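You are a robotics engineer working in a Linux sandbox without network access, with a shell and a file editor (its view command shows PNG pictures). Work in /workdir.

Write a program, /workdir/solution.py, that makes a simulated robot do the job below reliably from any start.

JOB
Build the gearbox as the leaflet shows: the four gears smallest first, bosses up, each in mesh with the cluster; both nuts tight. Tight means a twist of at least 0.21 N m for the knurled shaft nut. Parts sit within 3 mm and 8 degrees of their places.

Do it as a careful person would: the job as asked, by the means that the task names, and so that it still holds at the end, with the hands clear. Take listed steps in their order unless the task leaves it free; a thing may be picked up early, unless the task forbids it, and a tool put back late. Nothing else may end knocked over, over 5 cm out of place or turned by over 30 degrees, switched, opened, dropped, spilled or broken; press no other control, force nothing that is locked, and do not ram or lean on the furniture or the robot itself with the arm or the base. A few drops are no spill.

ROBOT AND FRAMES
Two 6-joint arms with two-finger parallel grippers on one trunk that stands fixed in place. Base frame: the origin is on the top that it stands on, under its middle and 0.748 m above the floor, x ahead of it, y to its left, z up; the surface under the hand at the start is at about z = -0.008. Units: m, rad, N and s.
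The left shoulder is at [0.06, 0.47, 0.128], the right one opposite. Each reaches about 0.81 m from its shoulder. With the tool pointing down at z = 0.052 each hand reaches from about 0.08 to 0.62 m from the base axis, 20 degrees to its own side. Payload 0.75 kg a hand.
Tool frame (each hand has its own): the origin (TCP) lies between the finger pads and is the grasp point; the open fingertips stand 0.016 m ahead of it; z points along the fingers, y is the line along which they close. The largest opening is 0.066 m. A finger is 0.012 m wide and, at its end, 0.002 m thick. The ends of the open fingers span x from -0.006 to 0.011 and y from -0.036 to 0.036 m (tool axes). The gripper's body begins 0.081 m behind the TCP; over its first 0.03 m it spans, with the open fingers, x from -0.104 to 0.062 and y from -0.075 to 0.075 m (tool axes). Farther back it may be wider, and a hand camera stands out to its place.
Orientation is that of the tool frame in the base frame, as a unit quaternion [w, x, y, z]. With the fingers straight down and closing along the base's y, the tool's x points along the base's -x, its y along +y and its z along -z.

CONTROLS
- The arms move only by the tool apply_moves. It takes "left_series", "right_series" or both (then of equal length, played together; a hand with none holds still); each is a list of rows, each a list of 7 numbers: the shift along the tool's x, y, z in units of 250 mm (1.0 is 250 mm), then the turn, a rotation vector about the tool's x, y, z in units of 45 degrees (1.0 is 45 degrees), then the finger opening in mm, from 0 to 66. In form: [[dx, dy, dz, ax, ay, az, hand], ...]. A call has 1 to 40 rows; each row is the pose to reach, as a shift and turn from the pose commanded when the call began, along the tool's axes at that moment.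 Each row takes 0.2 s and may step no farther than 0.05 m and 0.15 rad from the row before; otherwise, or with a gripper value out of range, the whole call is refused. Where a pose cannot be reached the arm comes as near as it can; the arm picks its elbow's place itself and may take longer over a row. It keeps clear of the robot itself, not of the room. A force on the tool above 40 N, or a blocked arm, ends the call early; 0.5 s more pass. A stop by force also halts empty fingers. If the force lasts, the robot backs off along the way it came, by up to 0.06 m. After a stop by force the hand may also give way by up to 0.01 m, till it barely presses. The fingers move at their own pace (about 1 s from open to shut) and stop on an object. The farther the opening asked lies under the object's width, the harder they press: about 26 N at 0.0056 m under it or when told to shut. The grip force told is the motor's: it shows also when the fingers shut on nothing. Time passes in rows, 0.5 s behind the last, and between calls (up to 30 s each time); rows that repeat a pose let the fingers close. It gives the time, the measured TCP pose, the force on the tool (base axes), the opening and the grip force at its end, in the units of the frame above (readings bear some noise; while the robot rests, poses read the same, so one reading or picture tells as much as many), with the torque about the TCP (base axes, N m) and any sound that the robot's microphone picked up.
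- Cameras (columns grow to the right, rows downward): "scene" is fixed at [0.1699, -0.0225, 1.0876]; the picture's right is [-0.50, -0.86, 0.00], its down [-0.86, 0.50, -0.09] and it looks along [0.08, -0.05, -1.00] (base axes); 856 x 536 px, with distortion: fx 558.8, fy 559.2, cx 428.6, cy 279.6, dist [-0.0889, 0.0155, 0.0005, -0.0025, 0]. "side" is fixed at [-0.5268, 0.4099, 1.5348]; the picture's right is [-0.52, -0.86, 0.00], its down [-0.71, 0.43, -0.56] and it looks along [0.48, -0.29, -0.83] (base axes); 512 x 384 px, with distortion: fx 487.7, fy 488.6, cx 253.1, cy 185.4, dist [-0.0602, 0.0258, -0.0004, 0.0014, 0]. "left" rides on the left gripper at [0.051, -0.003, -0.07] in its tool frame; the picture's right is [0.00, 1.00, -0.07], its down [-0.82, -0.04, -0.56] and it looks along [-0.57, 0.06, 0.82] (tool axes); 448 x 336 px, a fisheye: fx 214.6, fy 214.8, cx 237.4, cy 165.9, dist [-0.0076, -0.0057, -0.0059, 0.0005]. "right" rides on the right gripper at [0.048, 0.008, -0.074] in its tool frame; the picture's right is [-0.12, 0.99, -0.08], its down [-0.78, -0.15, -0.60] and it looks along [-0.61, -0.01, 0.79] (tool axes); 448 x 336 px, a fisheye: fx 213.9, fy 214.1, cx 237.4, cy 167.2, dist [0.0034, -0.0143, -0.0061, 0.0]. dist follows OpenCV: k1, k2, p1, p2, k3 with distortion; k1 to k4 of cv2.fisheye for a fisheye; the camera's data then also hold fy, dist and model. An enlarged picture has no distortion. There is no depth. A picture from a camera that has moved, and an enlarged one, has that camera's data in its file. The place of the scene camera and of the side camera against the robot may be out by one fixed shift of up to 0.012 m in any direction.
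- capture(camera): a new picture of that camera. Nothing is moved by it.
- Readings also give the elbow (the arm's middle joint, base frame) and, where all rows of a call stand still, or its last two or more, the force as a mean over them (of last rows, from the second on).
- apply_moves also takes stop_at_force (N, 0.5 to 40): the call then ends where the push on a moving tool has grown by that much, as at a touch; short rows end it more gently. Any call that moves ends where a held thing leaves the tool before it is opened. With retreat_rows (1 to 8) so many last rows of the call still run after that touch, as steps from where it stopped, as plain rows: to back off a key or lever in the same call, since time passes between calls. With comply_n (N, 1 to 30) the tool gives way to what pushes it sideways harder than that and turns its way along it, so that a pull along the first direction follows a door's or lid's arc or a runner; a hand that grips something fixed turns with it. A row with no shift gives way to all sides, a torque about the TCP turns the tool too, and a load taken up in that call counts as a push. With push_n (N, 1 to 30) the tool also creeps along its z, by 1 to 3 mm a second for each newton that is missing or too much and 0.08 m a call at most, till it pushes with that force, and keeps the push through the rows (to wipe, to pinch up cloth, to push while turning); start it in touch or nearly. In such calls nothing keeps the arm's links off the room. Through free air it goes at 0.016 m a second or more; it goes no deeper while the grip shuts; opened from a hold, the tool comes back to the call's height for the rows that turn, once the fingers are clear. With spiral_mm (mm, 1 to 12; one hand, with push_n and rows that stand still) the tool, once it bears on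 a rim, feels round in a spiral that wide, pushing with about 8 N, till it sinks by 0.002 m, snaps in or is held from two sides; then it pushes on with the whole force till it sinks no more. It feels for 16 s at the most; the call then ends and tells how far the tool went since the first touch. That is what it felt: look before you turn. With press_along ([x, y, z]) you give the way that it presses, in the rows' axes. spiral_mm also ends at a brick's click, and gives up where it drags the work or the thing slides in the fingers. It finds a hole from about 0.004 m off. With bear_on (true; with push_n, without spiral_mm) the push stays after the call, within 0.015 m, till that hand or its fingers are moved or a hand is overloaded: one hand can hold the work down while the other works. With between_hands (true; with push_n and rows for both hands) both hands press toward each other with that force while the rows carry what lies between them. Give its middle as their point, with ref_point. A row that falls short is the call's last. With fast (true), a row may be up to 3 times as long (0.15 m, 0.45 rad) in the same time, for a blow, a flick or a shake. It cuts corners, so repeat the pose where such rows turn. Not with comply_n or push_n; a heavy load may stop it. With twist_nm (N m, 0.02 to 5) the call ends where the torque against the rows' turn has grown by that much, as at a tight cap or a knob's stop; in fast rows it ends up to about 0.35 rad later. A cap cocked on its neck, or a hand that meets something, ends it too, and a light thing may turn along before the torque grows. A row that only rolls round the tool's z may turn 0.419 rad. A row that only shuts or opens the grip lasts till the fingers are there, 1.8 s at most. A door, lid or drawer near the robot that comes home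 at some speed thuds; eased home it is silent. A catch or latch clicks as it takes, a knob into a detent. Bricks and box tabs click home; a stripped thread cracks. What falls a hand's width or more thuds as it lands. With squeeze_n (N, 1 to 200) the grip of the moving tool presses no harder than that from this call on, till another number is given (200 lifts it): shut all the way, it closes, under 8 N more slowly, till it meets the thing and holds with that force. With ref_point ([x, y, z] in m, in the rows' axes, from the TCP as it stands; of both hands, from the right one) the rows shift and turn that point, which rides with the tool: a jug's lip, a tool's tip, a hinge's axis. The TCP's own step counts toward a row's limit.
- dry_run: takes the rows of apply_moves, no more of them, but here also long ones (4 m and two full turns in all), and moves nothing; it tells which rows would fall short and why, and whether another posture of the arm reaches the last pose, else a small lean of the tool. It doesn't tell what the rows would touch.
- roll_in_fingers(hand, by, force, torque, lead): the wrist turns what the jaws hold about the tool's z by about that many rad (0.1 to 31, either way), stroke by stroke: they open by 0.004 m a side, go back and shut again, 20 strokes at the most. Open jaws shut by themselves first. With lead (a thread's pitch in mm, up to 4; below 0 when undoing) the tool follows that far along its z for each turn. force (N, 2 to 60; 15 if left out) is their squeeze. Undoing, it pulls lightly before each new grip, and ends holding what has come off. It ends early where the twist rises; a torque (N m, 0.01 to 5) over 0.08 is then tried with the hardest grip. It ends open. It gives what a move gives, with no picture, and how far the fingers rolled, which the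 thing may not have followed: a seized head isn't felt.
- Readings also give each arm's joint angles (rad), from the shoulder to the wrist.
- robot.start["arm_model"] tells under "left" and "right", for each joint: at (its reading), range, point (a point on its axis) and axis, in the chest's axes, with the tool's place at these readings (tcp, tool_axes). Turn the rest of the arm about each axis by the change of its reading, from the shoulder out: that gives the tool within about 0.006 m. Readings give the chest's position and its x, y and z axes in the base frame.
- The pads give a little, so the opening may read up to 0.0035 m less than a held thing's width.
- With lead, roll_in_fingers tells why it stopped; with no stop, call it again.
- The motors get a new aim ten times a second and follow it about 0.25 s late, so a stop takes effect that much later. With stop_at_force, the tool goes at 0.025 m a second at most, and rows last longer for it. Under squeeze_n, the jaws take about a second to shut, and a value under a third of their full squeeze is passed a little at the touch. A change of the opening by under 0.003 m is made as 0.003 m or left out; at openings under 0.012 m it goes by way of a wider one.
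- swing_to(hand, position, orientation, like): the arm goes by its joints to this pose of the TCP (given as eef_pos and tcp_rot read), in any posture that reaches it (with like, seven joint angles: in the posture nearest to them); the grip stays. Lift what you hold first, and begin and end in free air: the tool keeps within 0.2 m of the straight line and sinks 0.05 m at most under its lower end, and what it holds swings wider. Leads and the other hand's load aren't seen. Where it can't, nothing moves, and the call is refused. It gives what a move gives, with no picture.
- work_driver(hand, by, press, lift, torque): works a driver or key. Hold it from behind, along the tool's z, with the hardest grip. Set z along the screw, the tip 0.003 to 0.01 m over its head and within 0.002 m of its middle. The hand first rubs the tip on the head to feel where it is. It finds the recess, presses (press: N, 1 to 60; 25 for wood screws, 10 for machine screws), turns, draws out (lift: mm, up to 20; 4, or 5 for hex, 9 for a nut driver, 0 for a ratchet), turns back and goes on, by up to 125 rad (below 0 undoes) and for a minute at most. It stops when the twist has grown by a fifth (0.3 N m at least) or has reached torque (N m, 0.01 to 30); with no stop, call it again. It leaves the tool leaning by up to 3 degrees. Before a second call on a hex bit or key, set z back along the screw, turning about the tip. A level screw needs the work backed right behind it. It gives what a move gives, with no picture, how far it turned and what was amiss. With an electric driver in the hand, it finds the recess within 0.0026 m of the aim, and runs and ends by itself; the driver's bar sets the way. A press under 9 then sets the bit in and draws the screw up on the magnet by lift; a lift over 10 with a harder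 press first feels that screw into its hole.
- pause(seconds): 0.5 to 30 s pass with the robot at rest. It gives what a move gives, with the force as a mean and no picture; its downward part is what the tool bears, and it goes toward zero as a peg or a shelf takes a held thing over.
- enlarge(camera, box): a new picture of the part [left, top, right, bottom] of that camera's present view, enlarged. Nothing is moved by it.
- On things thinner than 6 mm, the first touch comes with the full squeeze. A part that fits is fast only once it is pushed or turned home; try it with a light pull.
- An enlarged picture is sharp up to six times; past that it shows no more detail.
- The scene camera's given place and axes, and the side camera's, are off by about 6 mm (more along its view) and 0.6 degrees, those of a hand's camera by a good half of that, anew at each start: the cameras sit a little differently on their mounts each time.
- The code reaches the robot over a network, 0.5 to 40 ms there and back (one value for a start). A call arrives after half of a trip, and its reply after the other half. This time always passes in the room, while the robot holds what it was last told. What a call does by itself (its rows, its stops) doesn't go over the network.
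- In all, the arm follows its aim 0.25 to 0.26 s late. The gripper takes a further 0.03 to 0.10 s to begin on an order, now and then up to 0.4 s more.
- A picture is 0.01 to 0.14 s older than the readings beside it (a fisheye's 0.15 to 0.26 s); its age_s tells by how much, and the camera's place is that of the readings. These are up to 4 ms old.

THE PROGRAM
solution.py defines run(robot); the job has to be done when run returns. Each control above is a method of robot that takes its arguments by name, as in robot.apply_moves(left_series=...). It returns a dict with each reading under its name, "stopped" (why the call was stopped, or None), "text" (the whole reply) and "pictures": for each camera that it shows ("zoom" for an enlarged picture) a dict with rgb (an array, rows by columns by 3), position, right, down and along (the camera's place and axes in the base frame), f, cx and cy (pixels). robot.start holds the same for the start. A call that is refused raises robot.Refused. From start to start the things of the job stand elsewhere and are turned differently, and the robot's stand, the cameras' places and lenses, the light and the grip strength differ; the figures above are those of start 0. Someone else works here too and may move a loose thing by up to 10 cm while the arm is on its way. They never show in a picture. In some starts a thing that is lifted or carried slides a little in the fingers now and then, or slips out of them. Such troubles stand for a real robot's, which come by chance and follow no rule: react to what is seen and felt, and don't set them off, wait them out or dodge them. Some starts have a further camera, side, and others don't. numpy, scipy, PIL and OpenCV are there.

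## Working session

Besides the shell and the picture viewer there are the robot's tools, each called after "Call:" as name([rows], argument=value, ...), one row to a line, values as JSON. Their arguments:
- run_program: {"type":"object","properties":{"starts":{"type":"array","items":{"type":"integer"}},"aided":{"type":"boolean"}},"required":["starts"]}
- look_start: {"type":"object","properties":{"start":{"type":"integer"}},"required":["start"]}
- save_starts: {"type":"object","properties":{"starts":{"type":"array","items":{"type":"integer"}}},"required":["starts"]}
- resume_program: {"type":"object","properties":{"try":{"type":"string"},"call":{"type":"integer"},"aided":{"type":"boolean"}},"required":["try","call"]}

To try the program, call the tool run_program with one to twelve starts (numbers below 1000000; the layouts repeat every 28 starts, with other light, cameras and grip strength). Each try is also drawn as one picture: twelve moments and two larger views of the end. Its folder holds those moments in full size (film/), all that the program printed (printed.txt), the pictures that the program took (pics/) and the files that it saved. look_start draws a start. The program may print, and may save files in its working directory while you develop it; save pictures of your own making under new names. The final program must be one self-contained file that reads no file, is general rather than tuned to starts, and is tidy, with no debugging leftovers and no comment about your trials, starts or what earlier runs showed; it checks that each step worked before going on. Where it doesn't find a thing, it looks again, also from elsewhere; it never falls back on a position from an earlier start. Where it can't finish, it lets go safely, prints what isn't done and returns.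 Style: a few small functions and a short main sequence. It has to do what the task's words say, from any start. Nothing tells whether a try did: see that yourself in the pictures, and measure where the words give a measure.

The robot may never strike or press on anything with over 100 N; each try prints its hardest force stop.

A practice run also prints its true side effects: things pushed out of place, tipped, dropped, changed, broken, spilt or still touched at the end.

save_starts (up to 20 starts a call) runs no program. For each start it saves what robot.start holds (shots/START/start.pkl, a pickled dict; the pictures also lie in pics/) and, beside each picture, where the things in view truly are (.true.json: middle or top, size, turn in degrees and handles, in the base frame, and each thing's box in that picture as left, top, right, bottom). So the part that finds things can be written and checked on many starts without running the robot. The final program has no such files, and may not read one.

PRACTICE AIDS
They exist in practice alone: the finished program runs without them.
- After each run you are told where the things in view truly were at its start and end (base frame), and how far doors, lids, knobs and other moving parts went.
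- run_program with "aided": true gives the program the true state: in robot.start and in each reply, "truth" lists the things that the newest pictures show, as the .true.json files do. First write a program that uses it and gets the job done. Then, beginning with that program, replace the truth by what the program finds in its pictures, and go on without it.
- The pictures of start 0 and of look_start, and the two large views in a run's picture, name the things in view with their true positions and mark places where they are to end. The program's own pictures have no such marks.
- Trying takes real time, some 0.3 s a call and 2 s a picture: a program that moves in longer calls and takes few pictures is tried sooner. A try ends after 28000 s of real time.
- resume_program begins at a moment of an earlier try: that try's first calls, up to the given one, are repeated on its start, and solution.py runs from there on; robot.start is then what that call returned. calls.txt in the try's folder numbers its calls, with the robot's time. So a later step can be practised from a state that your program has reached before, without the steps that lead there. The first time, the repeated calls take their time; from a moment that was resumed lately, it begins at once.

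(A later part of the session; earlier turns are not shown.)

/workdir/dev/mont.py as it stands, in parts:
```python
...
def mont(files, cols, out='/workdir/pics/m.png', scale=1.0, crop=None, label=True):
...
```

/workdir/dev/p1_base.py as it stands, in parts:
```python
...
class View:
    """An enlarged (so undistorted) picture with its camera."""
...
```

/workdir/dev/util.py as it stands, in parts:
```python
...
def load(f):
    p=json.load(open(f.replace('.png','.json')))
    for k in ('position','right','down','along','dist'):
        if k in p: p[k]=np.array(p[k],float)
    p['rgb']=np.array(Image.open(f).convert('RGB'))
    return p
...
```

```bash
cd /workdir/dev && ls -la && cat p1_base.py
```

```text
total 10880
drwxr-xr-x 2 agent agent    4096 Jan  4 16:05 .
drwxr-xr-x 7 agent agent    4096 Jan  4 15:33 ..
-rw-r--r-- 1 agent agent    2565 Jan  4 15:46 exp1.py
-rw-r--r-- 1 agent agent    4238 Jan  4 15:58 exp2.py
-rw-r--r-- 1 agent agent    2581 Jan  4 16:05 exp3.py
-rw-r--r-- 1 agent agent    1227 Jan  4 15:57 kin0.py
-rw-r--r-- 1 agent agent     898 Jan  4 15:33 mont.py
-rw-r--r-- 1 agent agent    9517 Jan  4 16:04 p1_base.py
-rw-r--r-- 1 agent agent   11173 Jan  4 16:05 p2_arm.py
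-rw-r--r-- 1 agent agent     824 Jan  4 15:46 rec.py
-rw-r--r-- 1 agent agent    6080 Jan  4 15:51 reg0.py
-rw-r--r-- 1 agent agent 3037248 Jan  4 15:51 reg_0.pkl
-rw-r--r-- 1 agent agent 3579033 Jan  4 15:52 reg_2.pkl
-rw-r--r-- 1 agent agent 4413741 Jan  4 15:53 reg_5.pkl
-rw-r--r-- 1 agent agent    1900 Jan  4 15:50 t1.py
-rw-r--r-- 1 agent agent    2674 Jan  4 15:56 t2.py
-rw-r--r-- 1 agent agent    2763 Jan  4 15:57 t3.py
-rw-r--r-- 1 agent agent     789 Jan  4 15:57 t4.py
-rw-r--r-- 1 agent agent     894 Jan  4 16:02 t5.py
-rw-r--r-- 1 agent agent     604 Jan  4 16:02 t6.py
-rw-r--r-- 1 agent agent     700 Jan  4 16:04 t7.py
-rw-r--r-- 1 agent agent    1880 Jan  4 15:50 util.py
"""Builds the gearbox of the leaflet with two soft arms.

The scene camera maps the bench. Each hand camera finds its own place against the wood grain of that map, which
calibrates the arms, and measures every part before it is gripped, in the fingers, and after it is let go.
Poses are 4 x 4 matrices in the base frame; lengths are in metres unless a table says millimetres.
"""
from dataclasses import dataclass
from itertools import product

import cv2
import numpy as np
from numpy.linalg import inv, norm
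from scipy.signal import fftconvolve
from scipy.spatial.transform import Rotation

MM, DEG = 0.001, np.pi / 180
UP = np.array([0.0, 0.0, 1.0])


class Setback(Exception):
    """A step did not work."""


# ---------------------------------------------------------------- geometry

def frame(position=(0, 0, 0), turn=(0, 0, 0)):
    pose = np.eye(4)
    pose[:3, :3] = cv2.Rodrigues(np.array(turn, float))[0]
    pose[:3, 3] = position
    return pose


def twist(vector):
    return frame(vector[:3], vector[3:6])


def untwist(pose):
    return np.r_[pose[:3, 3], Rotation.from_matrix(pose[:3, :3]).as_rotvec()]


def from_axes(position, axes):
    return frame(position, Rotation.from_matrix(np.transpose(axes)).as_rotvec())


def apply(pose, points):
    return np.asarray(points) @ pose[:3, :3].T + pose[:3, 3]


def raised(pose, height):
    return frame(UP * height) @ pose


def gap(start, goal):
    """Shift and turn from one pose to another, in base axes."""
    return np.r_[goal[:3, 3] - start[:3, 3], untwist(goal @ inv(start))[3:]]


def heading(vector):
    return np.arctan2(vector[1], vector[0])


def wrap(angle, period=2 * np.pi):
    return (angle + period / 2) % period - period / 2


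def slopes(function, x, step=1e-6):
    """Value and numerical Jacobian."""
    value = function(x)
    return value, np.stack([(function(x + step * unit) - value) / step for unit in np.eye(len(x))], -1)


def robust_fit(errors, spread, scales, x=None):
    """Minimises errors(x), rows of errors in sigmas, ignoring far-out rows; x is expected within spread of zero."""
    x = np.zeros(len(spread)) if x is None else x
    prior = np.asarray(spread) ** -2.0
    for scale in scales:
        error, jacobian = slopes(errors, x)
        weight = 1 / (1 + (error ** 2).sum(1) / scale ** 2)
        rows = (jacobian * weight[:, None, None]).reshape(-1, len(x))
        information = rows.T @ rows + np.diag(prior)
        x = x - np.linalg.solve(information, rows.T @ (error * weight[:, None]).ravel() + prior * x)
    return x, inv(information)


# ---------------------------------------------------------------- cameras and the map of the bench

def sample(image, pixels):
    pixels = np.clip(pixels, -1e4, 1e4).astype(np.float32)
    return cv2.remap(image, pixels[..., 0], pixels[..., 1], cv2.INTER_LINEAR, borderMode=cv2.BORDER_REPLICATE)


def blur(image, sigma):
    return cv2.GaussianBlur(image, (0, 0), sigma)


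def level_grid(low, high, z, pitch):
    x, y = np.meshgrid(np.arange(low[0], high[0], pitch), np.arange(low[1], high[1], pitch), indexing='ij')
    return np.stack([x, y, np.full_like(x, z)], -1)


class View:
    """An enlarged (so undistorted) picture with its camera."""

    def __init__(self, picture):
        self.colour = np.log(picture['rgb'].astype(np.float32) + 12)
        self.focal = picture['f']
        self.centre = np.array([picture['cx'], picture['cy']])
        self.size = np.array(self.colour.shape[1::-1])
        self.pose = from_axes(picture['position'], [picture[axis] for axis in ('right', 'down', 'along')])

    def project(self, points):
        local = apply(inv(self.pose), points)
        return local[..., :2] / np.maximum(local[..., 2:], 1e-6) * self.focal + self.centre

    def margin(self, pixels):
        return np.minimum(pixels, self.size - 1 - pixels).min(-1)


def mosaic(views, points):
    """The colours that the views show at a grid of points, and where they show any."""
    colour, total = 0, 0
    for view in views:
        pixels = view.project(points)
        weight = np.clip(view.margin(pixels), 1e-6, 40).astype(np.float32)[..., None]
        colour, total = colour + sample(view.colour, pixels) * weight, total + weight
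    return colour / total, total[..., 0] > 1


def grain(grey):
    return np.tanh((blur(grey, 1) - blur(grey, 4)) / 0.05)


def meet_level(origin, rays, z):
    return origin + rays * ((z - origin[2]) / rays[..., 2])[..., None]


@dataclass
class Matches:
    """Patches of the bench: rays in a hand camera, places on the map, and weights across and along the grain."""
    rays: np.ndarray
    places: np.ndarray
    weights: np.ndarray

    def errors(self, camera, remap=lambda places: places):
        places = remap(self.places)
        seen = meet_level(camera[:3, 3], self.rays @ camera[:3, :3].T, places[:, 2])
        return np.einsum('nij,nj->ni', self.weights, (seen - places)[:, :2])

    def agreeing(self, camera):
        good = norm(self.errors(camera), axis=1) < 3
        return Matches(self.rays[good], self.places[good], self.weights[good])


def match_patch(area, patch):
    """Shift of a patch from the middle of an area, in cells, and its weight; None without a clear match."""
    score = cv2.matchTemplate(area, patch, cv2.TM_CCOEFF_NORMED).astype(float)
    i, j = np.unravel_index(score.argmax(), score.shape)
    if score[i, j] < 0.6 or min(i, j) == 0 or max(i, j) == len(score) - 1:
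        return None
    s = score[i - 1:i + 2, j - 1:j + 2]
    skew = (s[0, 2] + s[2, 0] - s[0, 0] - s[2, 2]) / 4
    bend, axes = np.linalg.eigh([[2 * s[1, 1] - s[0, 1] - s[2, 1], skew], [skew, 2 * s[1, 1] - s[1, 0] - s[1, 2]]])
    bend = np.maximum(bend, 1e-4)
    fine = axes @ np.clip(axes.T @ [s[2, 1] - s[0, 1], s[1, 2] - s[1, 0]] / (2 * bend), -1, 1)
    sigma = np.sqrt((1.01 - s[1, 1]) / (30 * bend) + 0.05 ** 2)
    return fine + [i, j] - len(score) // 2, axes.T / sigma[:, None]


class Bench:
    """The bench top as the scene camera shows it."""
    LOW, HIGH, PATCH = (-0.12, -0.8), (0.72, 0.7), 22

    def __init__(self, robot):
        self.robot, self.z, self.correction = robot, 0.0, np.eye(4)
        self.photograph()

    def photograph(self):
        size = np.array(self.robot.start['pictures']['scene']['rgb'].shape[1::-1])
        corners = [size * 5 // 16 * step for step in product(range(3), repeat=2)]
        boxes = [np.r_[corner, corner + size * 3 // 8].tolist() for corner in corners]
        self.views = [View(self.robot.enlarge(camera='scene', box=box)['pictures']['zoom']) for box in boxes]
        self.draw(self.correction)

    def draw(self, correction):
        for view in self.views:
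            view.pose = view.pose @ correction
        self.grid = level_grid(self.LOW, self.HIGH, self.z, MM)
        self.colour, self.seen = mosaic(self.views, self.grid)
        grey = self.colour.mean(2)
        self.grain = {cell: grain(blur(grey, 0.5 * cell)[::cell, ::cell]) for cell in (1, 2, 3)}

    def correct(self, correction, z):
        self.correction, self.z = self.correction @ correction, z
        self.draw(correction)

    def remapped(self, places, correction, z):
        """Where places of the map would lie with a corrected scene camera and bench height."""
        camera = self.views[0].pose
        better = camera @ correction
        return meet_level(better[:3, 3], apply(inv(camera), places) @ better[:3, :3].T, z)

    def match(self, view, cell, reach):
        n, eye = self.PATCH, view.pose[:3, 3]
        span = 2.2 * (eye[2] - self.z)
        first = np.maximum((eye[:2] - span - self.LOW) / (cell * MM), 0).astype(int)
        window = tuple(slice(i, i + int(2 * span / (cell * MM))) for i in first)
        grid, area = self.grid[::cell, ::cell][window], np.pad(self.grain[cell][window], reach)
        pixels = view.project(grid)
        usable = (view.margin(pixels) > 0) & self.seen[::cell, ::cell][window]
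        picture = grain(sample(blur(view.colour.mean(2), 0.3 * cell), pixels))
        found = []
        for i, j in product(*(range(0, size - n, n * 2 // 3) for size in usable.shape)):
            if usable[i:i + n, j:j + n].all():
                hit = match_patch(area[i:i + n + 2 * reach, j:j + n + 2 * reach], picture[i:i + n, j:j + n])
                if hit:
                    middle = (grid[i, j] + grid[i + n - 1, j + n - 1]) / 2
                    found.append((middle, middle + np.r_[hit[0] * cell * MM, 0], hit[1] / (cell * MM)))
        if len(found) < 5:
            return None
        middles, places, weights = map(np.array, zip(*found))
        return Matches(apply(inv(view.pose), middles), places, weights)

    def locate(self, view, rounds=((2, 5), (1, 3), (1, 2))):
        """Corrects a hand view's pose against the map. Returns the agreeing patches, or None if too few agree."""
        guess, matches = view.pose, None
        for cell, reach in rounds:
            matches = self.match(view, cell, reach)
            if matches:
                spread = np.r_[[0.3 * MM] * 3, [0.1 * DEG] * 3] * rounds[0][0] * rounds[0][1]
                change, _ = robust_fit(lambda x: matches.errors(guess @ twist(x)), spread,
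                                       (4 * reach, 2 * reach, reach, 3, 2, 2), untwist(inv(guess) @ view.pose))
                view.pose = guess @ twist(change)
        good = matches and matches.agreeing(view.pose)
        if good and len(good.rays) > max(25, 0.55 * len(matches.rays)):
            return good
        view.pose = guess
        return None
```

```bash
cd /workdir/dev && cat p2_arm.py exp3.py rec.py util.py mont.py
```

```text
# ---------------------------------------------------------------- the arms

FINGERTIP = 16 * MM
WRIST = 0.2
TRAVEL_HEIGHT = 0.185


def pointing_down(position, yaw, tilt=0.0):
    """Tool pose with the camera behind the fingers as seen along yaw, and the fingers leaning forward by tilt."""
    return frame(position, UP * yaw) @ frame(turn=(0, np.pi - tilt, 0))


def yaw_of(tool):
    return heading(tool[:3, 1]) - np.pi / 2


class Arm:
    """One arm. Its poses are true ones: the readings, corrected by the calibration and by the latest look."""
    JOINTS = [0, 1, 3, 4, 5, 6]
    FRICTION = np.array([3, 15, 6, 2.5, 2.5, 2.5]) * 1e-3
    SAG = np.array([0, 18, 7, 0, 0, 0]) * 1e-3
    FLAWS = np.r_[[2 * DEG] * 6, [3 * DEG] * 6, [3 * MM] * 3, [0.4 * DEG] * 3]

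    def __init__(self, robot, side, bench):
        self.robot, self.side, self.bench = robot, side, bench
        start, model = robot.start, robot.start['arm_model'][side]
        chest = from_axes(start['chest position'], start['chest axes'])
        self.points = apply(chest, model['point'])[self.JOINTS]
        axes = np.array(model['axis'])[self.JOINTS] @ chest[:3, :3].T
        self.axes = axes / norm(axes, axis=1, keepdims=True)
        self.zero, self.limits = np.array(model['at'])[self.JOINTS], np.array(model['range'])[self.JOINTS]
        self.zero_tool = chest @ from_axes(model['tcp'], model['tool_axes'])
        self.shoulder, self.outward = self.points[1], np.sign(self.points[1, 1])
        self.length = norm(self.points[2] - self.shoulder) + norm(self.points[4] - self.points[2])
        self.flaws, self.trim, self.slack = np.zeros(len(self.FLAWS)), np.eye(4), np.zeros(6)
        self.opening, self.hanging, self.parked = 66 * MM, 0.0, False
        self.note(start)
        self.bracket = inv(self.chain(self.joints)[0]) @ View(start['pictures'][side]).pose

    def chain(self, joints):
        """Tool pose and Jacobian."""
        pose, points, axes = np.eye(4), [], []
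        for point, axis, angle in zip(self.points, self.axes, joints - self.zero):
            points.append(apply(pose, point))
            axes.append(pose[:3, :3] @ axis)
            pose = pose @ frame(point, axis * angle) @ frame(-point)
        pose = pose @ self.zero_tool
        return pose, np.c_[np.cross(axes, pose[:3, 3] - points), axes].T

    def bent(self, joints, flaws):
        """True joint angles: each is off by a constant and gives under the hand's weight."""
        return joints + flaws[:6] + flaws[6:12] * self.chain(joints)[1][2]

    def camera_at(self, joints, flaws):
        return self.chain(self.bent(joints, flaws))[0] @ self.bracket @ twist(flaws[12:])

    def solve(self, pose, joints):
        for _ in range(6):
            reached, jacobian = self.chain(joints)
            change = np.linalg.solve(jacobian.T @ jacobian + 1e-5 * np.eye(6), jacobian.T @ gap(reached, pose))
            joints = joints + change / max(1, norm(change) / 0.4)
        return joints

    @property
    def pose(self):
        return self.trim @ self.chain(self.bent(self.joints, self.flaws))[0]

    def note(self, reply):
        joints = np.array(reply[f'{self.side}_joint angles'])[self.JOINTS]
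        pose, jacobian = self.chain(joints)
        self.joints = joints + np.linalg.pinv(jacobian[:3]) @ (reply[f'{self.side}_eef_pos'] - pose[:3, 3])
        self.width = reply[f'{self.side}_gripper_width']
        return reply

    def play(self, rows, **options):
        """Plays shifts and turns, given from the commanded pose, at the present opening."""
        units = [0.25] * 3 + [np.pi / 4] * 3
        series = [[*(np.array(row) / units).tolist(), float(self.opening / MM)] for row in rows]
        return self.note(self.robot.apply_moves(**{f'{self.side}_series': series}, **options))

    def follow(self, path, **options):
        """Moves along true poses, leading each joint by what its friction will hold back."""
        joints = self.bent(self.joints, self.flaws)
        shift, slack, read = self.joints - self.SAG - joints, self.slack, self.joints
        aims = [joints + shift + self.FRICTION * slack]
        for pose in path:
            before, joints = joints, self.solve(inv(self.trim) @ pose, joints)
            slack = np.clip(slack + 1.5 * (joints - before) / self.FRICTION, -1, 1)
            aims.append(joints + shift + self.FRICTION * slack)
        poses = [self.chain(aims[0])[0]]
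        for aim in aims[1:]:
            poses += line(poses[-1], self.chain(aim)[0], 0.048, 0.14)
        for first in range(0, len(poses) - 1, 40):
            reply = self.play([untwist(inv(poses[first]) @ pose) for pose in poses[first + 1:first + 41]], **options)
            if reply['stopped']:
                break
        missed = aims[-1] - self.FRICTION * slack + self.SAG - self.joints
        self.slack = np.clip(slack + (abs(self.joints - read) < 0.003) * missed / self.FRICTION, -1, 1)
        self.parked = False
        return reply

    def move(self, goal, stride=0.03, **options):
        return self.follow(line(self.pose, goal, stride), **options)

    def settle(self, goal, across=1 * MM, upright=2 * MM, lean=1 * DEG, point=(0, 0, FINGERTIP), tries=8):
        """Nudges the tool until a point that rides with it is as near to its goal as asked."""
        for remaining in range(tries, -1, -1):
            miss = apply(goal, point) - apply(self.pose, point)
            if norm(miss[:2]) < across and abs(miss[2]) < upright and norm(gap(self.pose, goal)[3:]) < lean:
                return True
            if not remaining or self.move(goal)['stopped']:
                return False

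    def stretch(self, pose):
        return norm(apply(pose, (0, 0, -WRIST)) - self.shoulder) / self.length

    def lifted(self, pose):
        """The pose at a height that clears the work, drawn in as far as reach and the leaflet ask."""
        pose = raised(pose, max(0, self.bench.z + TRAVEL_HEIGHT + self.hanging - pose[2, 3]))
        inward = (self.shoulder - pose[:3, 3]) * [1, 1, 0]
        while self.stretch(pose) > 0.985 or pose[0, 3] > 0.44:
            pose = frame(inward * 0.01) @ pose
        return pose

    def travel(self, goal):
        """Goes up, across and down to a pose in free air."""
        start, end = self.lifted(self.pose), self.lifted(goal)
        bearings = [heading(pose[:3, 3] - self.shoulder) for pose in (start, end)]
        yaws = [bearing + wrap(yaw_of(pose) - bearing) for pose, bearing in zip((start, end), bearings)]
        across = line(start, end, 0.04, spin=yaws[1] - yaws[0])
        for pose in across[:-1]:
            radius = pose[:2, 3] - self.shoulder[:2]
            pose[:2, 3] += radius * max(0, 0.19 / norm(radius) - 1)
        stopped = self.follow(line(self.pose, start, 0.03) + [start] + across + line(end, goal, 0.03))['stopped']
        if stopped:
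            raise Setback(f'the {self.side} arm stopped on its way: {stopped}')

    def park(self):
        """Swings out of the other arm's way and out of the scene camera's view of the work."""
        if not self.parked:
            self.travel(pointing_down(self.shoulder + [0.06, 0.27 * self.outward, 0.19], 75 * DEG * self.outward))
            self.parked = True

    def grip(self, opening, **options):
        self.opening = opening
        self.play(np.zeros((2, 6)), **options)
        return self.width

    def picture(self, box):
        view = View(self.robot.enlarge(camera=self.side, box=[int(side) for side in box])['pictures']['zoom'])
        view.pose = self.trim @ self.camera_at(self.joints, self.flaws)
        return view

    def wide_picture(self):
        return self.picture([85, 15, 385, 315])

    def take_bearings(self):
        """Corrects the tool's pose by a wide look at the bench; returns that view and whether it could."""
        view = self.wide_picture()
        found = self.bench.locate(view) is not None
        self.trim = view.pose @ inv(self.camera_at(self.joints, self.flaws))
        return view, found


def line(start, goal, stride, turn=0.11, spin=0.0):
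    """Poses along a straight line; spin is a turn about the upright that is to be made that way round."""
    way = np.r_[gap(start, goal)[:3], gap(frame(turn=UP * spin) @ start, goal)[3:]]
    count = int(max(norm(way[:3]) / stride, (norm(way[3:]) + abs(spin)) / turn)) + 1
    upright = frame(-start[:3, 3]) @ start
    return [frame(start[:3, 3] + way[:3] * t, UP * spin * t) @ frame(turn=way[3:] * t) @ upright
            for t in np.arange(1, count + 1) / count]


# ---------------------------------------------------------------- calibration

# x, distance from the middle line, z, turn from the arm's own bearing and tilt (degrees)
CALIBRATION_POSES = [(0.30, 0.30, 0.22, 0, 0), (0.34, 0.16, 0.21, -60, 0), (0.29, 0.05, 0.21, 0, 22),
                     (0.21, 0.15, 0.21, 70, 0), (0.22, 0.26, 0.19, 0, -18), (0.34, 0.28, 0.19, 75, 20),
                     (0.36, 0.38, 0.20, -70, 15)]
FIRST_FIX = ((3, 18), (3, 8), (2, 4), (1, 3), (1, 2))


def fit_flaws(bench, arms, sightings):
    """Fits the scene camera's pose, the bench's height and both arms' flaws to the hand cameras' sightings."""
    solvers = [np.linalg.pinv(slopes(lambda x: matches.errors(view.pose @ twist(x)).ravel(), np.zeros(6))[1])
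               for _, _, view, matches in sightings]
    noise = np.r_[[0.3 * MM] * 3, [0.07 * DEG] * 3]

    def errors(x):
        flaws = dict(zip(arms, np.split(x[7:], len(arms))))
        return np.array([solver @ matches.errors(arm.camera_at(joints, flaws[arm]),
                                                 lambda places: bench.remapped(places, twist(x), bench.z + x[6])).ravel()
                         for (arm, joints, _, matches), solver in zip(sightings, solvers)]) / noise

    spread = np.r_[[8 * MM] * 3, [0.7 * DEG] * 3, 8 * MM, np.tile(Arm.FLAWS, len(arms))]
    x, _ = robust_fit(errors, spread, (1000, 100, 10, 5, 5))
    for arm, flaws in zip(arms, np.split(x[7:], len(arms))):
        arm.flaws, arm.trim = flaws, np.eye(4)
    bench.correct(twist(x), bench.z + x[6])
    return norm(errors(x), axis=1)


def calibrate(bench, arms):
    shots = []
    for arm in arms:
        for x, y, z, turn, tilt in CALIBRATION_POSES:
            place = np.array([x, y * arm.outward, z])
            arm.travel(pointing_down(place, heading(place - arm.shoulder) + turn * DEG * arm.outward, tilt * DEG))
            arm.play(np.zeros((2, 6)))
            shots.append((arm, arm.joints, arm.wide_picture()))
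        arm.park()
    for rounds in (FIRST_FIX, FIRST_FIX[1:], FIRST_FIX[2:]):
        sightings = []
        for arm, joints, view in shots:
            view.pose = arm.camera_at(joints, arm.flaws)
            matches = bench.locate(view, rounds)
            if matches:
                sightings.append((arm, joints, view, matches))
        if len(sightings) < 3:
            raise Setback('the hand cameras do not recognise the bench')
        misfits = fit_flaws(bench, arms, sightings)
    for arm in arms:
        if sum(sighting[0] is arm and misfit < 8 for sighting, misfit in zip(sightings, misfits)) < 4:
            raise Setback(f'the {arm.side} arm could not be calibrated')

def run(robot):
    import pickle
    np.set_printoptions(precision=2, suppress=True, linewidth=200)
    robot = Rec(robot); f = open('log.txt', 'w')
    def P(*a): print(*a, file=f, flush=True)
    global fit_flaws
    ff = fit_flaws
    def fit_flaws(b, a, s):
        r = ff(b, a, s); P('fit', r, [len(x[3].rays) for x in s], s[0][2].focal); return r
    arms = [Arm(robot, side, None) for side in ('left', 'right')]
    class B: z = 0
    for a in arms: a.bench = B; a.park()
    bench = Bench(robot)
    for a in arms: a.bench = bench
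    T = robot.capture(camera='scene').get('truth', [])
    calibrate(bench, arms)
    P(bench.z, untwist(bench.correction) * 1e3, robot.last.get('clock'))
    for a in arms: P(a.flaws[:12] / DEG, a.flaws[12:] * 1e3)
    views = []
    for A in arms:
        for t in T:
            c = np.array(t['centre'])
            if (c[1] > 0.0) != (A.outward > 0) or not any(w in t['name'] for w in ('gear', 'washer', 'shim', 'collar', 'bridge', 'nut')): continue
            d = c - A.shoulder; yaw = heading(d)
            if norm(d[:2]) > 0.575 or np.hypot(*c[:2]) < 0.2: continue
            g = pointing_down([*c[:2], t['foot_top_z'][1] + 0.05], yaw)
            A.travel(g); e = gap(A.pose, g) * 1e3; n = robot.n
            ok = A.settle(g, across=0.5 * MM); n = robot.n - n
            p0 = A.pose; v, found = A.take_bearings(); P(t['name'], e, ok, n, found, gap(p0, A.pose) * 1e3)
            views.append((t, v)); views.append((t, A.picture([130, 0, 340, 210] if 'gear' in t['name'] or 'bridge' in t['name'] else [180, 50, 300, 170])))
            if 'gear' in t['name']:
                g = pointing_down([*c[:2], t['foot_top_z'][1] + 0.05], yaw, 25 * DEG); g = frame(-d * [1, 1, 0] / norm(d) * 0.02) @ g
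                A.move(g); A.settle(g); A.take_bearings(); views.append((t, A.picture([130, 0, 340, 210])))
        if A.side == 'right':
            p0 = np.array([0.29, -0.11 if T[0]['centre'][1] < 0.25 else -0.02, 0.175])
            for yaw, tilt in ((0, 0), (60, 0), (-10, 25), (100, 20)):
                g = pointing_down(p0, yaw * DEG, tilt * DEG)
                A.travel(g); e = gap(A.pose, g) * 1e3; n = robot.n
                ok = A.settle(g, across=0.5 * MM); n = robot.n - n
                p1 = A.pose; v, found = A.take_bearings(); P('base', e, ok, n, found, gap(p1, A.pose) * 1e3)
                views.append(('base', v)); views.append(('base', A.picture([130, 0, 340, 210])))
        A.park()
    pickle.dump(([(t, v.__dict__) for t, v in views], [v.pose for v in bench.views], bench.z), open('views.pkl', 'wb'))

# ---- development recorder ----
import pickle as _pk, time as _tm
class Rec:
    def __init__(s, robot):
        s._r, s.start, s.Refused, s.n = robot, robot.start, robot.Refused, 0
        s._f = open('calls.pkl', 'wb'); s._dump('start', {}, robot.start, 0)
    def _dump(s, name, kw, r, dt):
        r = dict(r); r['pictures'] = {c: {k: v for k, v in p.items() if k != 'rgb'} for c, p in r.get('pictures', {}).items()}
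        _pk.dump((s.n, name, kw, r, dt), s._f); s._f.flush()
    def __getattr__(s, name):
        def call(**kw):
            t = _tm.time(); s.n += 1
            try: r = getattr(s._r, name)(**kw)
            except s.Refused as e:
                s._dump(name, kw, {'refused': str(e)}, 0); raise
            s._dump(name, kw, r, _tm.time() - t); s.last = r
            return r
        return call
import numpy as np, json, glob, pickle, cv2
from PIL import Image
from mont import mont
def load(f):
    p=json.load(open(f.replace('.png','.json')))
    for k in ('position','right','down','along','dist'):
        if k in p: p[k]=np.array(p[k],float)
    p['rgb']=np.array(Image.open(f).convert('RGB'))
    return p
def proj(p,P):
    d=np.asarray(P,float)-p['position']
    X,Y,Z=d@p['right'],d@p['down'],d@p['along']
    if p.get('model')=='fisheye':
        r=np.hypot(X,Y)+1e-12; th=np.arctan2(r,Z); k=p['dist']; t2=th*th
        td=th*(1+k[0]*t2+k[1]*t2**2+k[2]*t2**3+k[3]*t2**4)
        x,y=X/r*td,Y/r*td
    else:
        x,y=X/Z,Y/Z
        if 'dist' in p:
            k1,k2,p1,p2,k3=p['dist']; r2=x*x+y*y; s=1+k1*r2+k2*r2*r2
            x,y=x*s+2*p1*x*y+p2*(r2+2*x*x), y*s+p1*(r2+2*y*y)+2*p2*x*y
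    return np.stack([p['f']*x+p['cx'],p.get('fy',p['f'])*y+p['cy']],-1)
def truth(i):
    T={}
    for f in glob.glob(f'/workdir/shots/{i%28}/pics/*.true.json'):
        for t in json.load(open(f))['things']: T[(t['name'],tuple(t['centre']))]=t
    return list(T.values())
def ortho(p,x0,x1,y0,y1,z,res):
    xs=np.arange(x1,x0,-res); ys=np.arange(y1,y0,-res)
    X,Y=np.meshgrid(xs,ys,indexing='ij')
    uv=proj(p,np.stack([X,Y,np.full_like(X,z)],-1)).astype(np.float32)
    return cv2.remap(p['rgb'],uv[...,0],uv[...,1],cv2.INTER_LINEAR)
def calls(d):
    L=[]
    with open(d+'/calls.pkl','rb') as f:
        while True:
            try: L.append(pickle.load(f))
            except Exception: break
    F=sorted([f for f in glob.glob(d+'/pics/*.png') if not f.split('/')[-1].startswith('000_')],key=lambda f:int(f.split('/')[-1].split('_')[0]))
    P=[c for c in L if c[1] in('capture','enlarge') and 'refused' not in c[3]]
    if len(F)!=len(P): print('pics',len(F),len(P))
    for c,f in zip(P[::-1],F[::-1]) if len(F)>len(P) else zip(P,F): c[3]['file']=f
    return L
import sys
from PIL import Image, ImageDraw
def mont(files, cols, out='/workdir/pics/m.png', scale=1.0, crop=None, label=True):
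    ims=[]
    for f in files:
        m=Image.open(f).convert('RGB') if isinstance(f,str) else (f if isinstance(f,Image.Image) else Image.fromarray(f).convert('RGB'))
        if crop: m=m.crop(crop)
        if scale!=1: m=m.resize((int(m.width*scale),int(m.height*scale)),Image.LANCZOS)
        if label and isinstance(f,str): ImageDraw.Draw(m).text((3,3),'/'.join(f.split('/')[-3:]).replace('/pics',''),fill=(255,255,0))
        ims.append(m)
    w=max(m.width for m in ims); h=max(m.height for m in ims)
    W=Image.new('RGB',(w*cols,h*((len(ims)+cols-1)//cols)))
    for i,m in enumerate(ims): W.paste(m,((i%cols)*w,(i//cols)*h))
    W.save(out)
if __name__=='__main__':
    mont(sys.argv[4:],int(sys.argv[2]),'/workdir/pics/'+sys.argv[1]+'.png',float(sys.argv[3]))
```

```bash
cd /workdir && ls runs pics start0/pics; cat runs/009_start28/log.txt; ls runs/009_start28/pics | head -100 | tr '\n' ' '
```

```text
pics:
m.png
m2.png

runs:
003_start1
004_start1
005_start28
005_start29
005_start30
006_start1
007_start0
007_start2
007_start5
008_start0
008_start2
009_start2
009_start28

start0/pics:
000_left.json
000_left.png
000_right.json
000_right.png
000_scene.json
000_scene.png
000_side.json
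000_side.png
fit [21.19 21.77 19.41 17.8  21.02 21.24 23.96 17.72 16.84 19.03 17.88 18.11 17.43 18.32] [667, 725, 539, 769, 782, 486, 557, 410, 400, 318, 415, 607, 438, 410] 131.5
fit [1.65 1.91 1.2  1.51 1.13 1.07 1.74 1.74 0.69 6.63 1.53 1.29 1.3  1.16] [686, 738, 557, 754, 794, 472, 581, 348, 415, 199, 430, 614, 431, 408] 131.5
fit [1.62 2.13 1.22 1.2  1.28 1.07 1.72 2.1  0.91 1.52 1.9  1.31 0.74 0.96] [667, 728, 549, 762, 793, 470, 580, 420, 435, 312, 430, 625, 426, 416] 131.5
-0.00707119414569311 [-4.27 -0.78  4.11  1.09  5.13 13.2 ] 106.5
[ 0.07  0.05 -0.21  0.6  -0.78 -3.71  0.    0.24 -0.46  0.23  1.22  0.  ] [-0.45  5.2  -3.46 -1.27 -0.53  2.79]
[-0.24 -0.06  0.12  0.1   0.2   1.26  0.   -0.35  0.14  0.56  0.63 -0.  ] [ 3.27  0.4   6.05 -3.74 -3.36 -2.15]
bronze washer [-1.14  1.13 -7.46 13.74 -3.47 -8.1 ] True 4 True [-0.57 -0.71  0.11 -0.12 -1.23 -2.85]
black shim [ 0.59  0.8  -1.62  3.68 -0.08 -2.77] True 3 True [ 0.35  0.54 -0.92 -0.09  2.17  2.48]
stepped gear cluster [-1.54  0.05 -1.27  0.25  5.41 -3.43] True 3 True [ 0.16 -0.22  0.95 -0.83  0.8   0.25]
smallest gear [ 0.6   1.83  0.4  -2.68  3.5   4.31] True 1 True [  0.37  -0.26   0.47 -19.56  -9.74   0.72]
knurled shaft nut [ 1.02  0.26  0.32  3.08 -0.13 -0.15] False 8 True [ -1.96   1.84   3.55 -16.3  -20.16  -0.39]
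knurled shaft nut [ 0.46 -1.03 -1.34  3.52  2.15  0.8 ] True 1 True [ 0.05 -0.19  0.85 -2.26  0.62  0.19]
spacer collar [-0.53 -0.73 -4.3  -4.36  6.78 -3.79] True 7 True [ 1.08  0.9   0.11 -0.77 -3.91  0.51]
small gear [ 0.73  2.22 -0.26  4.05 -4.6   1.9 ] True 5 True [-0.84 -1.35 -0.43  3.03  4.73 -3.73]
large gear [-2.9  -0.03 -0.19  2.43  1.77  1.77] False 8 True [  1.79  -0.95  -6.68   5.22 -34.03  -0.19]
largest gear [  2.24  -0.44  -1.48   7.25 -10.75   2.6 ] True 5 True [ -1.89   1.07   7.21 -11.79  16.94   0.49]
base [ 0.46 -0.28  3.24  5.    1.12 -1.48] True 2 True [-2.66 -0.93  3.87  4.33 -9.13 -1.37]
base [-0.97  0.54 -2.36 -5.89  9.6   5.29] True 1 True [ 0.16 -2.5   1.24 10.44  4.66  3.12]
base [  2.14  -0.5    2.3   11.14 -14.91  -0.5 ] True 1 True [ 0.09 -1.44 -1.59 -1.94 11.16  1.6 ]
base [-0.52  0.93 -1.36 -4.76  6.69  2.19] True 1 True [ 0.87  2.55  3.77 -2.61 -4.41 -0.88]
000_left.json 000_left.png 000_right.json 000_right.png 000_scene.json 000_scene.png 000_side.json 000_side.png 004_zoom.json 004_zoom.png 005_zoom.json 005_zoom.png 006_zoom.json 006_zoom.png 007_zoom.json 007_zoom.png 008_zoom.json 008_zoom.png 009_zoom.json 009_zoom.png 010_zoom.json 010_zoom.png 011_zoom.json 011_zoom.png 012_zoom.json 012_zoom.png 013_scene.json 013_scene.png 017_zoom.json 017_zoom.png 020_zoom.json 020_zoom.png 024_zoom.json 024_zoom.png 028_zoom.json 028_zoom.png 032_zoom.json 032_zoom.png 036_zoom.json 036_zoom.png 040_zoom.json 040_zoom.png 046_zoom.json 046_zoom.png 049_zoom.json 049_zoom.png 053_zoom.json 053_zoom.png 057_zoom.json 057_zoom.png 061_zoom.json 061_zoom.png 065_zoom.json 065_zoom.png 069_zoom.json 069_zoom.png 078_zoom.json 078_zoom.png 079_zoom.json 079_zoom.png 085_zoom.json 085_zoom.png 086_zoom.json 086_zoom.png 091_zoom.json 091_zoom.png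 092_zoom.json 092_zoom.png 095_zoom.json 095_zoom.png 096_zoom.json 096_zoom.png 099_zoom.json 099_zoom.png 100_zoom.json 100_zoom.png 102_zoom.json 102_zoom.png 103_zoom.json 103_zoom.png 114_zoom.json 114_zoom.png 115_zoom.json 115_zoom.png 119_zoom.json 119_zoom.png 120_zoom.json 120_zoom.png 131_zoom.json 131_zoom.png 132_zoom.json 132_zoom.png 140_zoom.json 140_zoom.png 141_zoom.json 141_zoom.png 146_zoom.json 146_zoom.png 147_zoom.json 147_zoom.png 
```

View /workdir/start0/pics/000_scene.png

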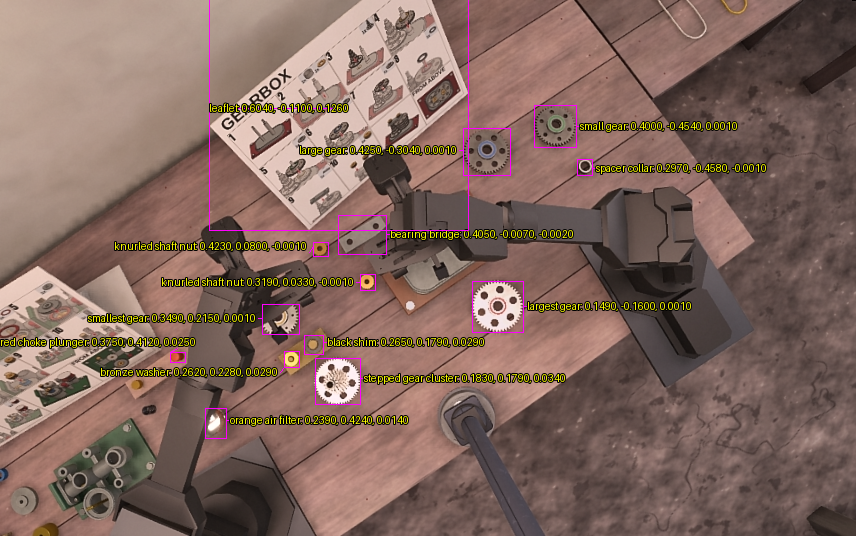

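```bash
cd /workdir/dev && cat > v9.py <<'E'
import pickle, numpy as np, cv2, sys
from util import *
exec(open('p1_base.py').read()); exec(open('p2_arm.py').read())
def mk(d):
    v=View.__new__(View); v.__dict__.update(d); return v
def rgb(v): return np.clip(np.exp(v.colour)-12,0,255).round().astype(np.uint8)
def load9(s):
    V,SP,z=pickle.load(open(f'/workdir/runs/009_start{s}/views.pkl','rb'))
    return [(t,mk(d)) for t,d in V],SP,z
if __name__=='__main__':
    V,SP,z=load9(28)
    mont([rgb(v) for t,v in V if t=='base'],4)
    V,SP,z=load9(2)
    mont([rgb(v) for t,v in V if t=='base'],4,out='/workdir/pics/m2.png')
E
python v9.py
```

```text
(no output)
```

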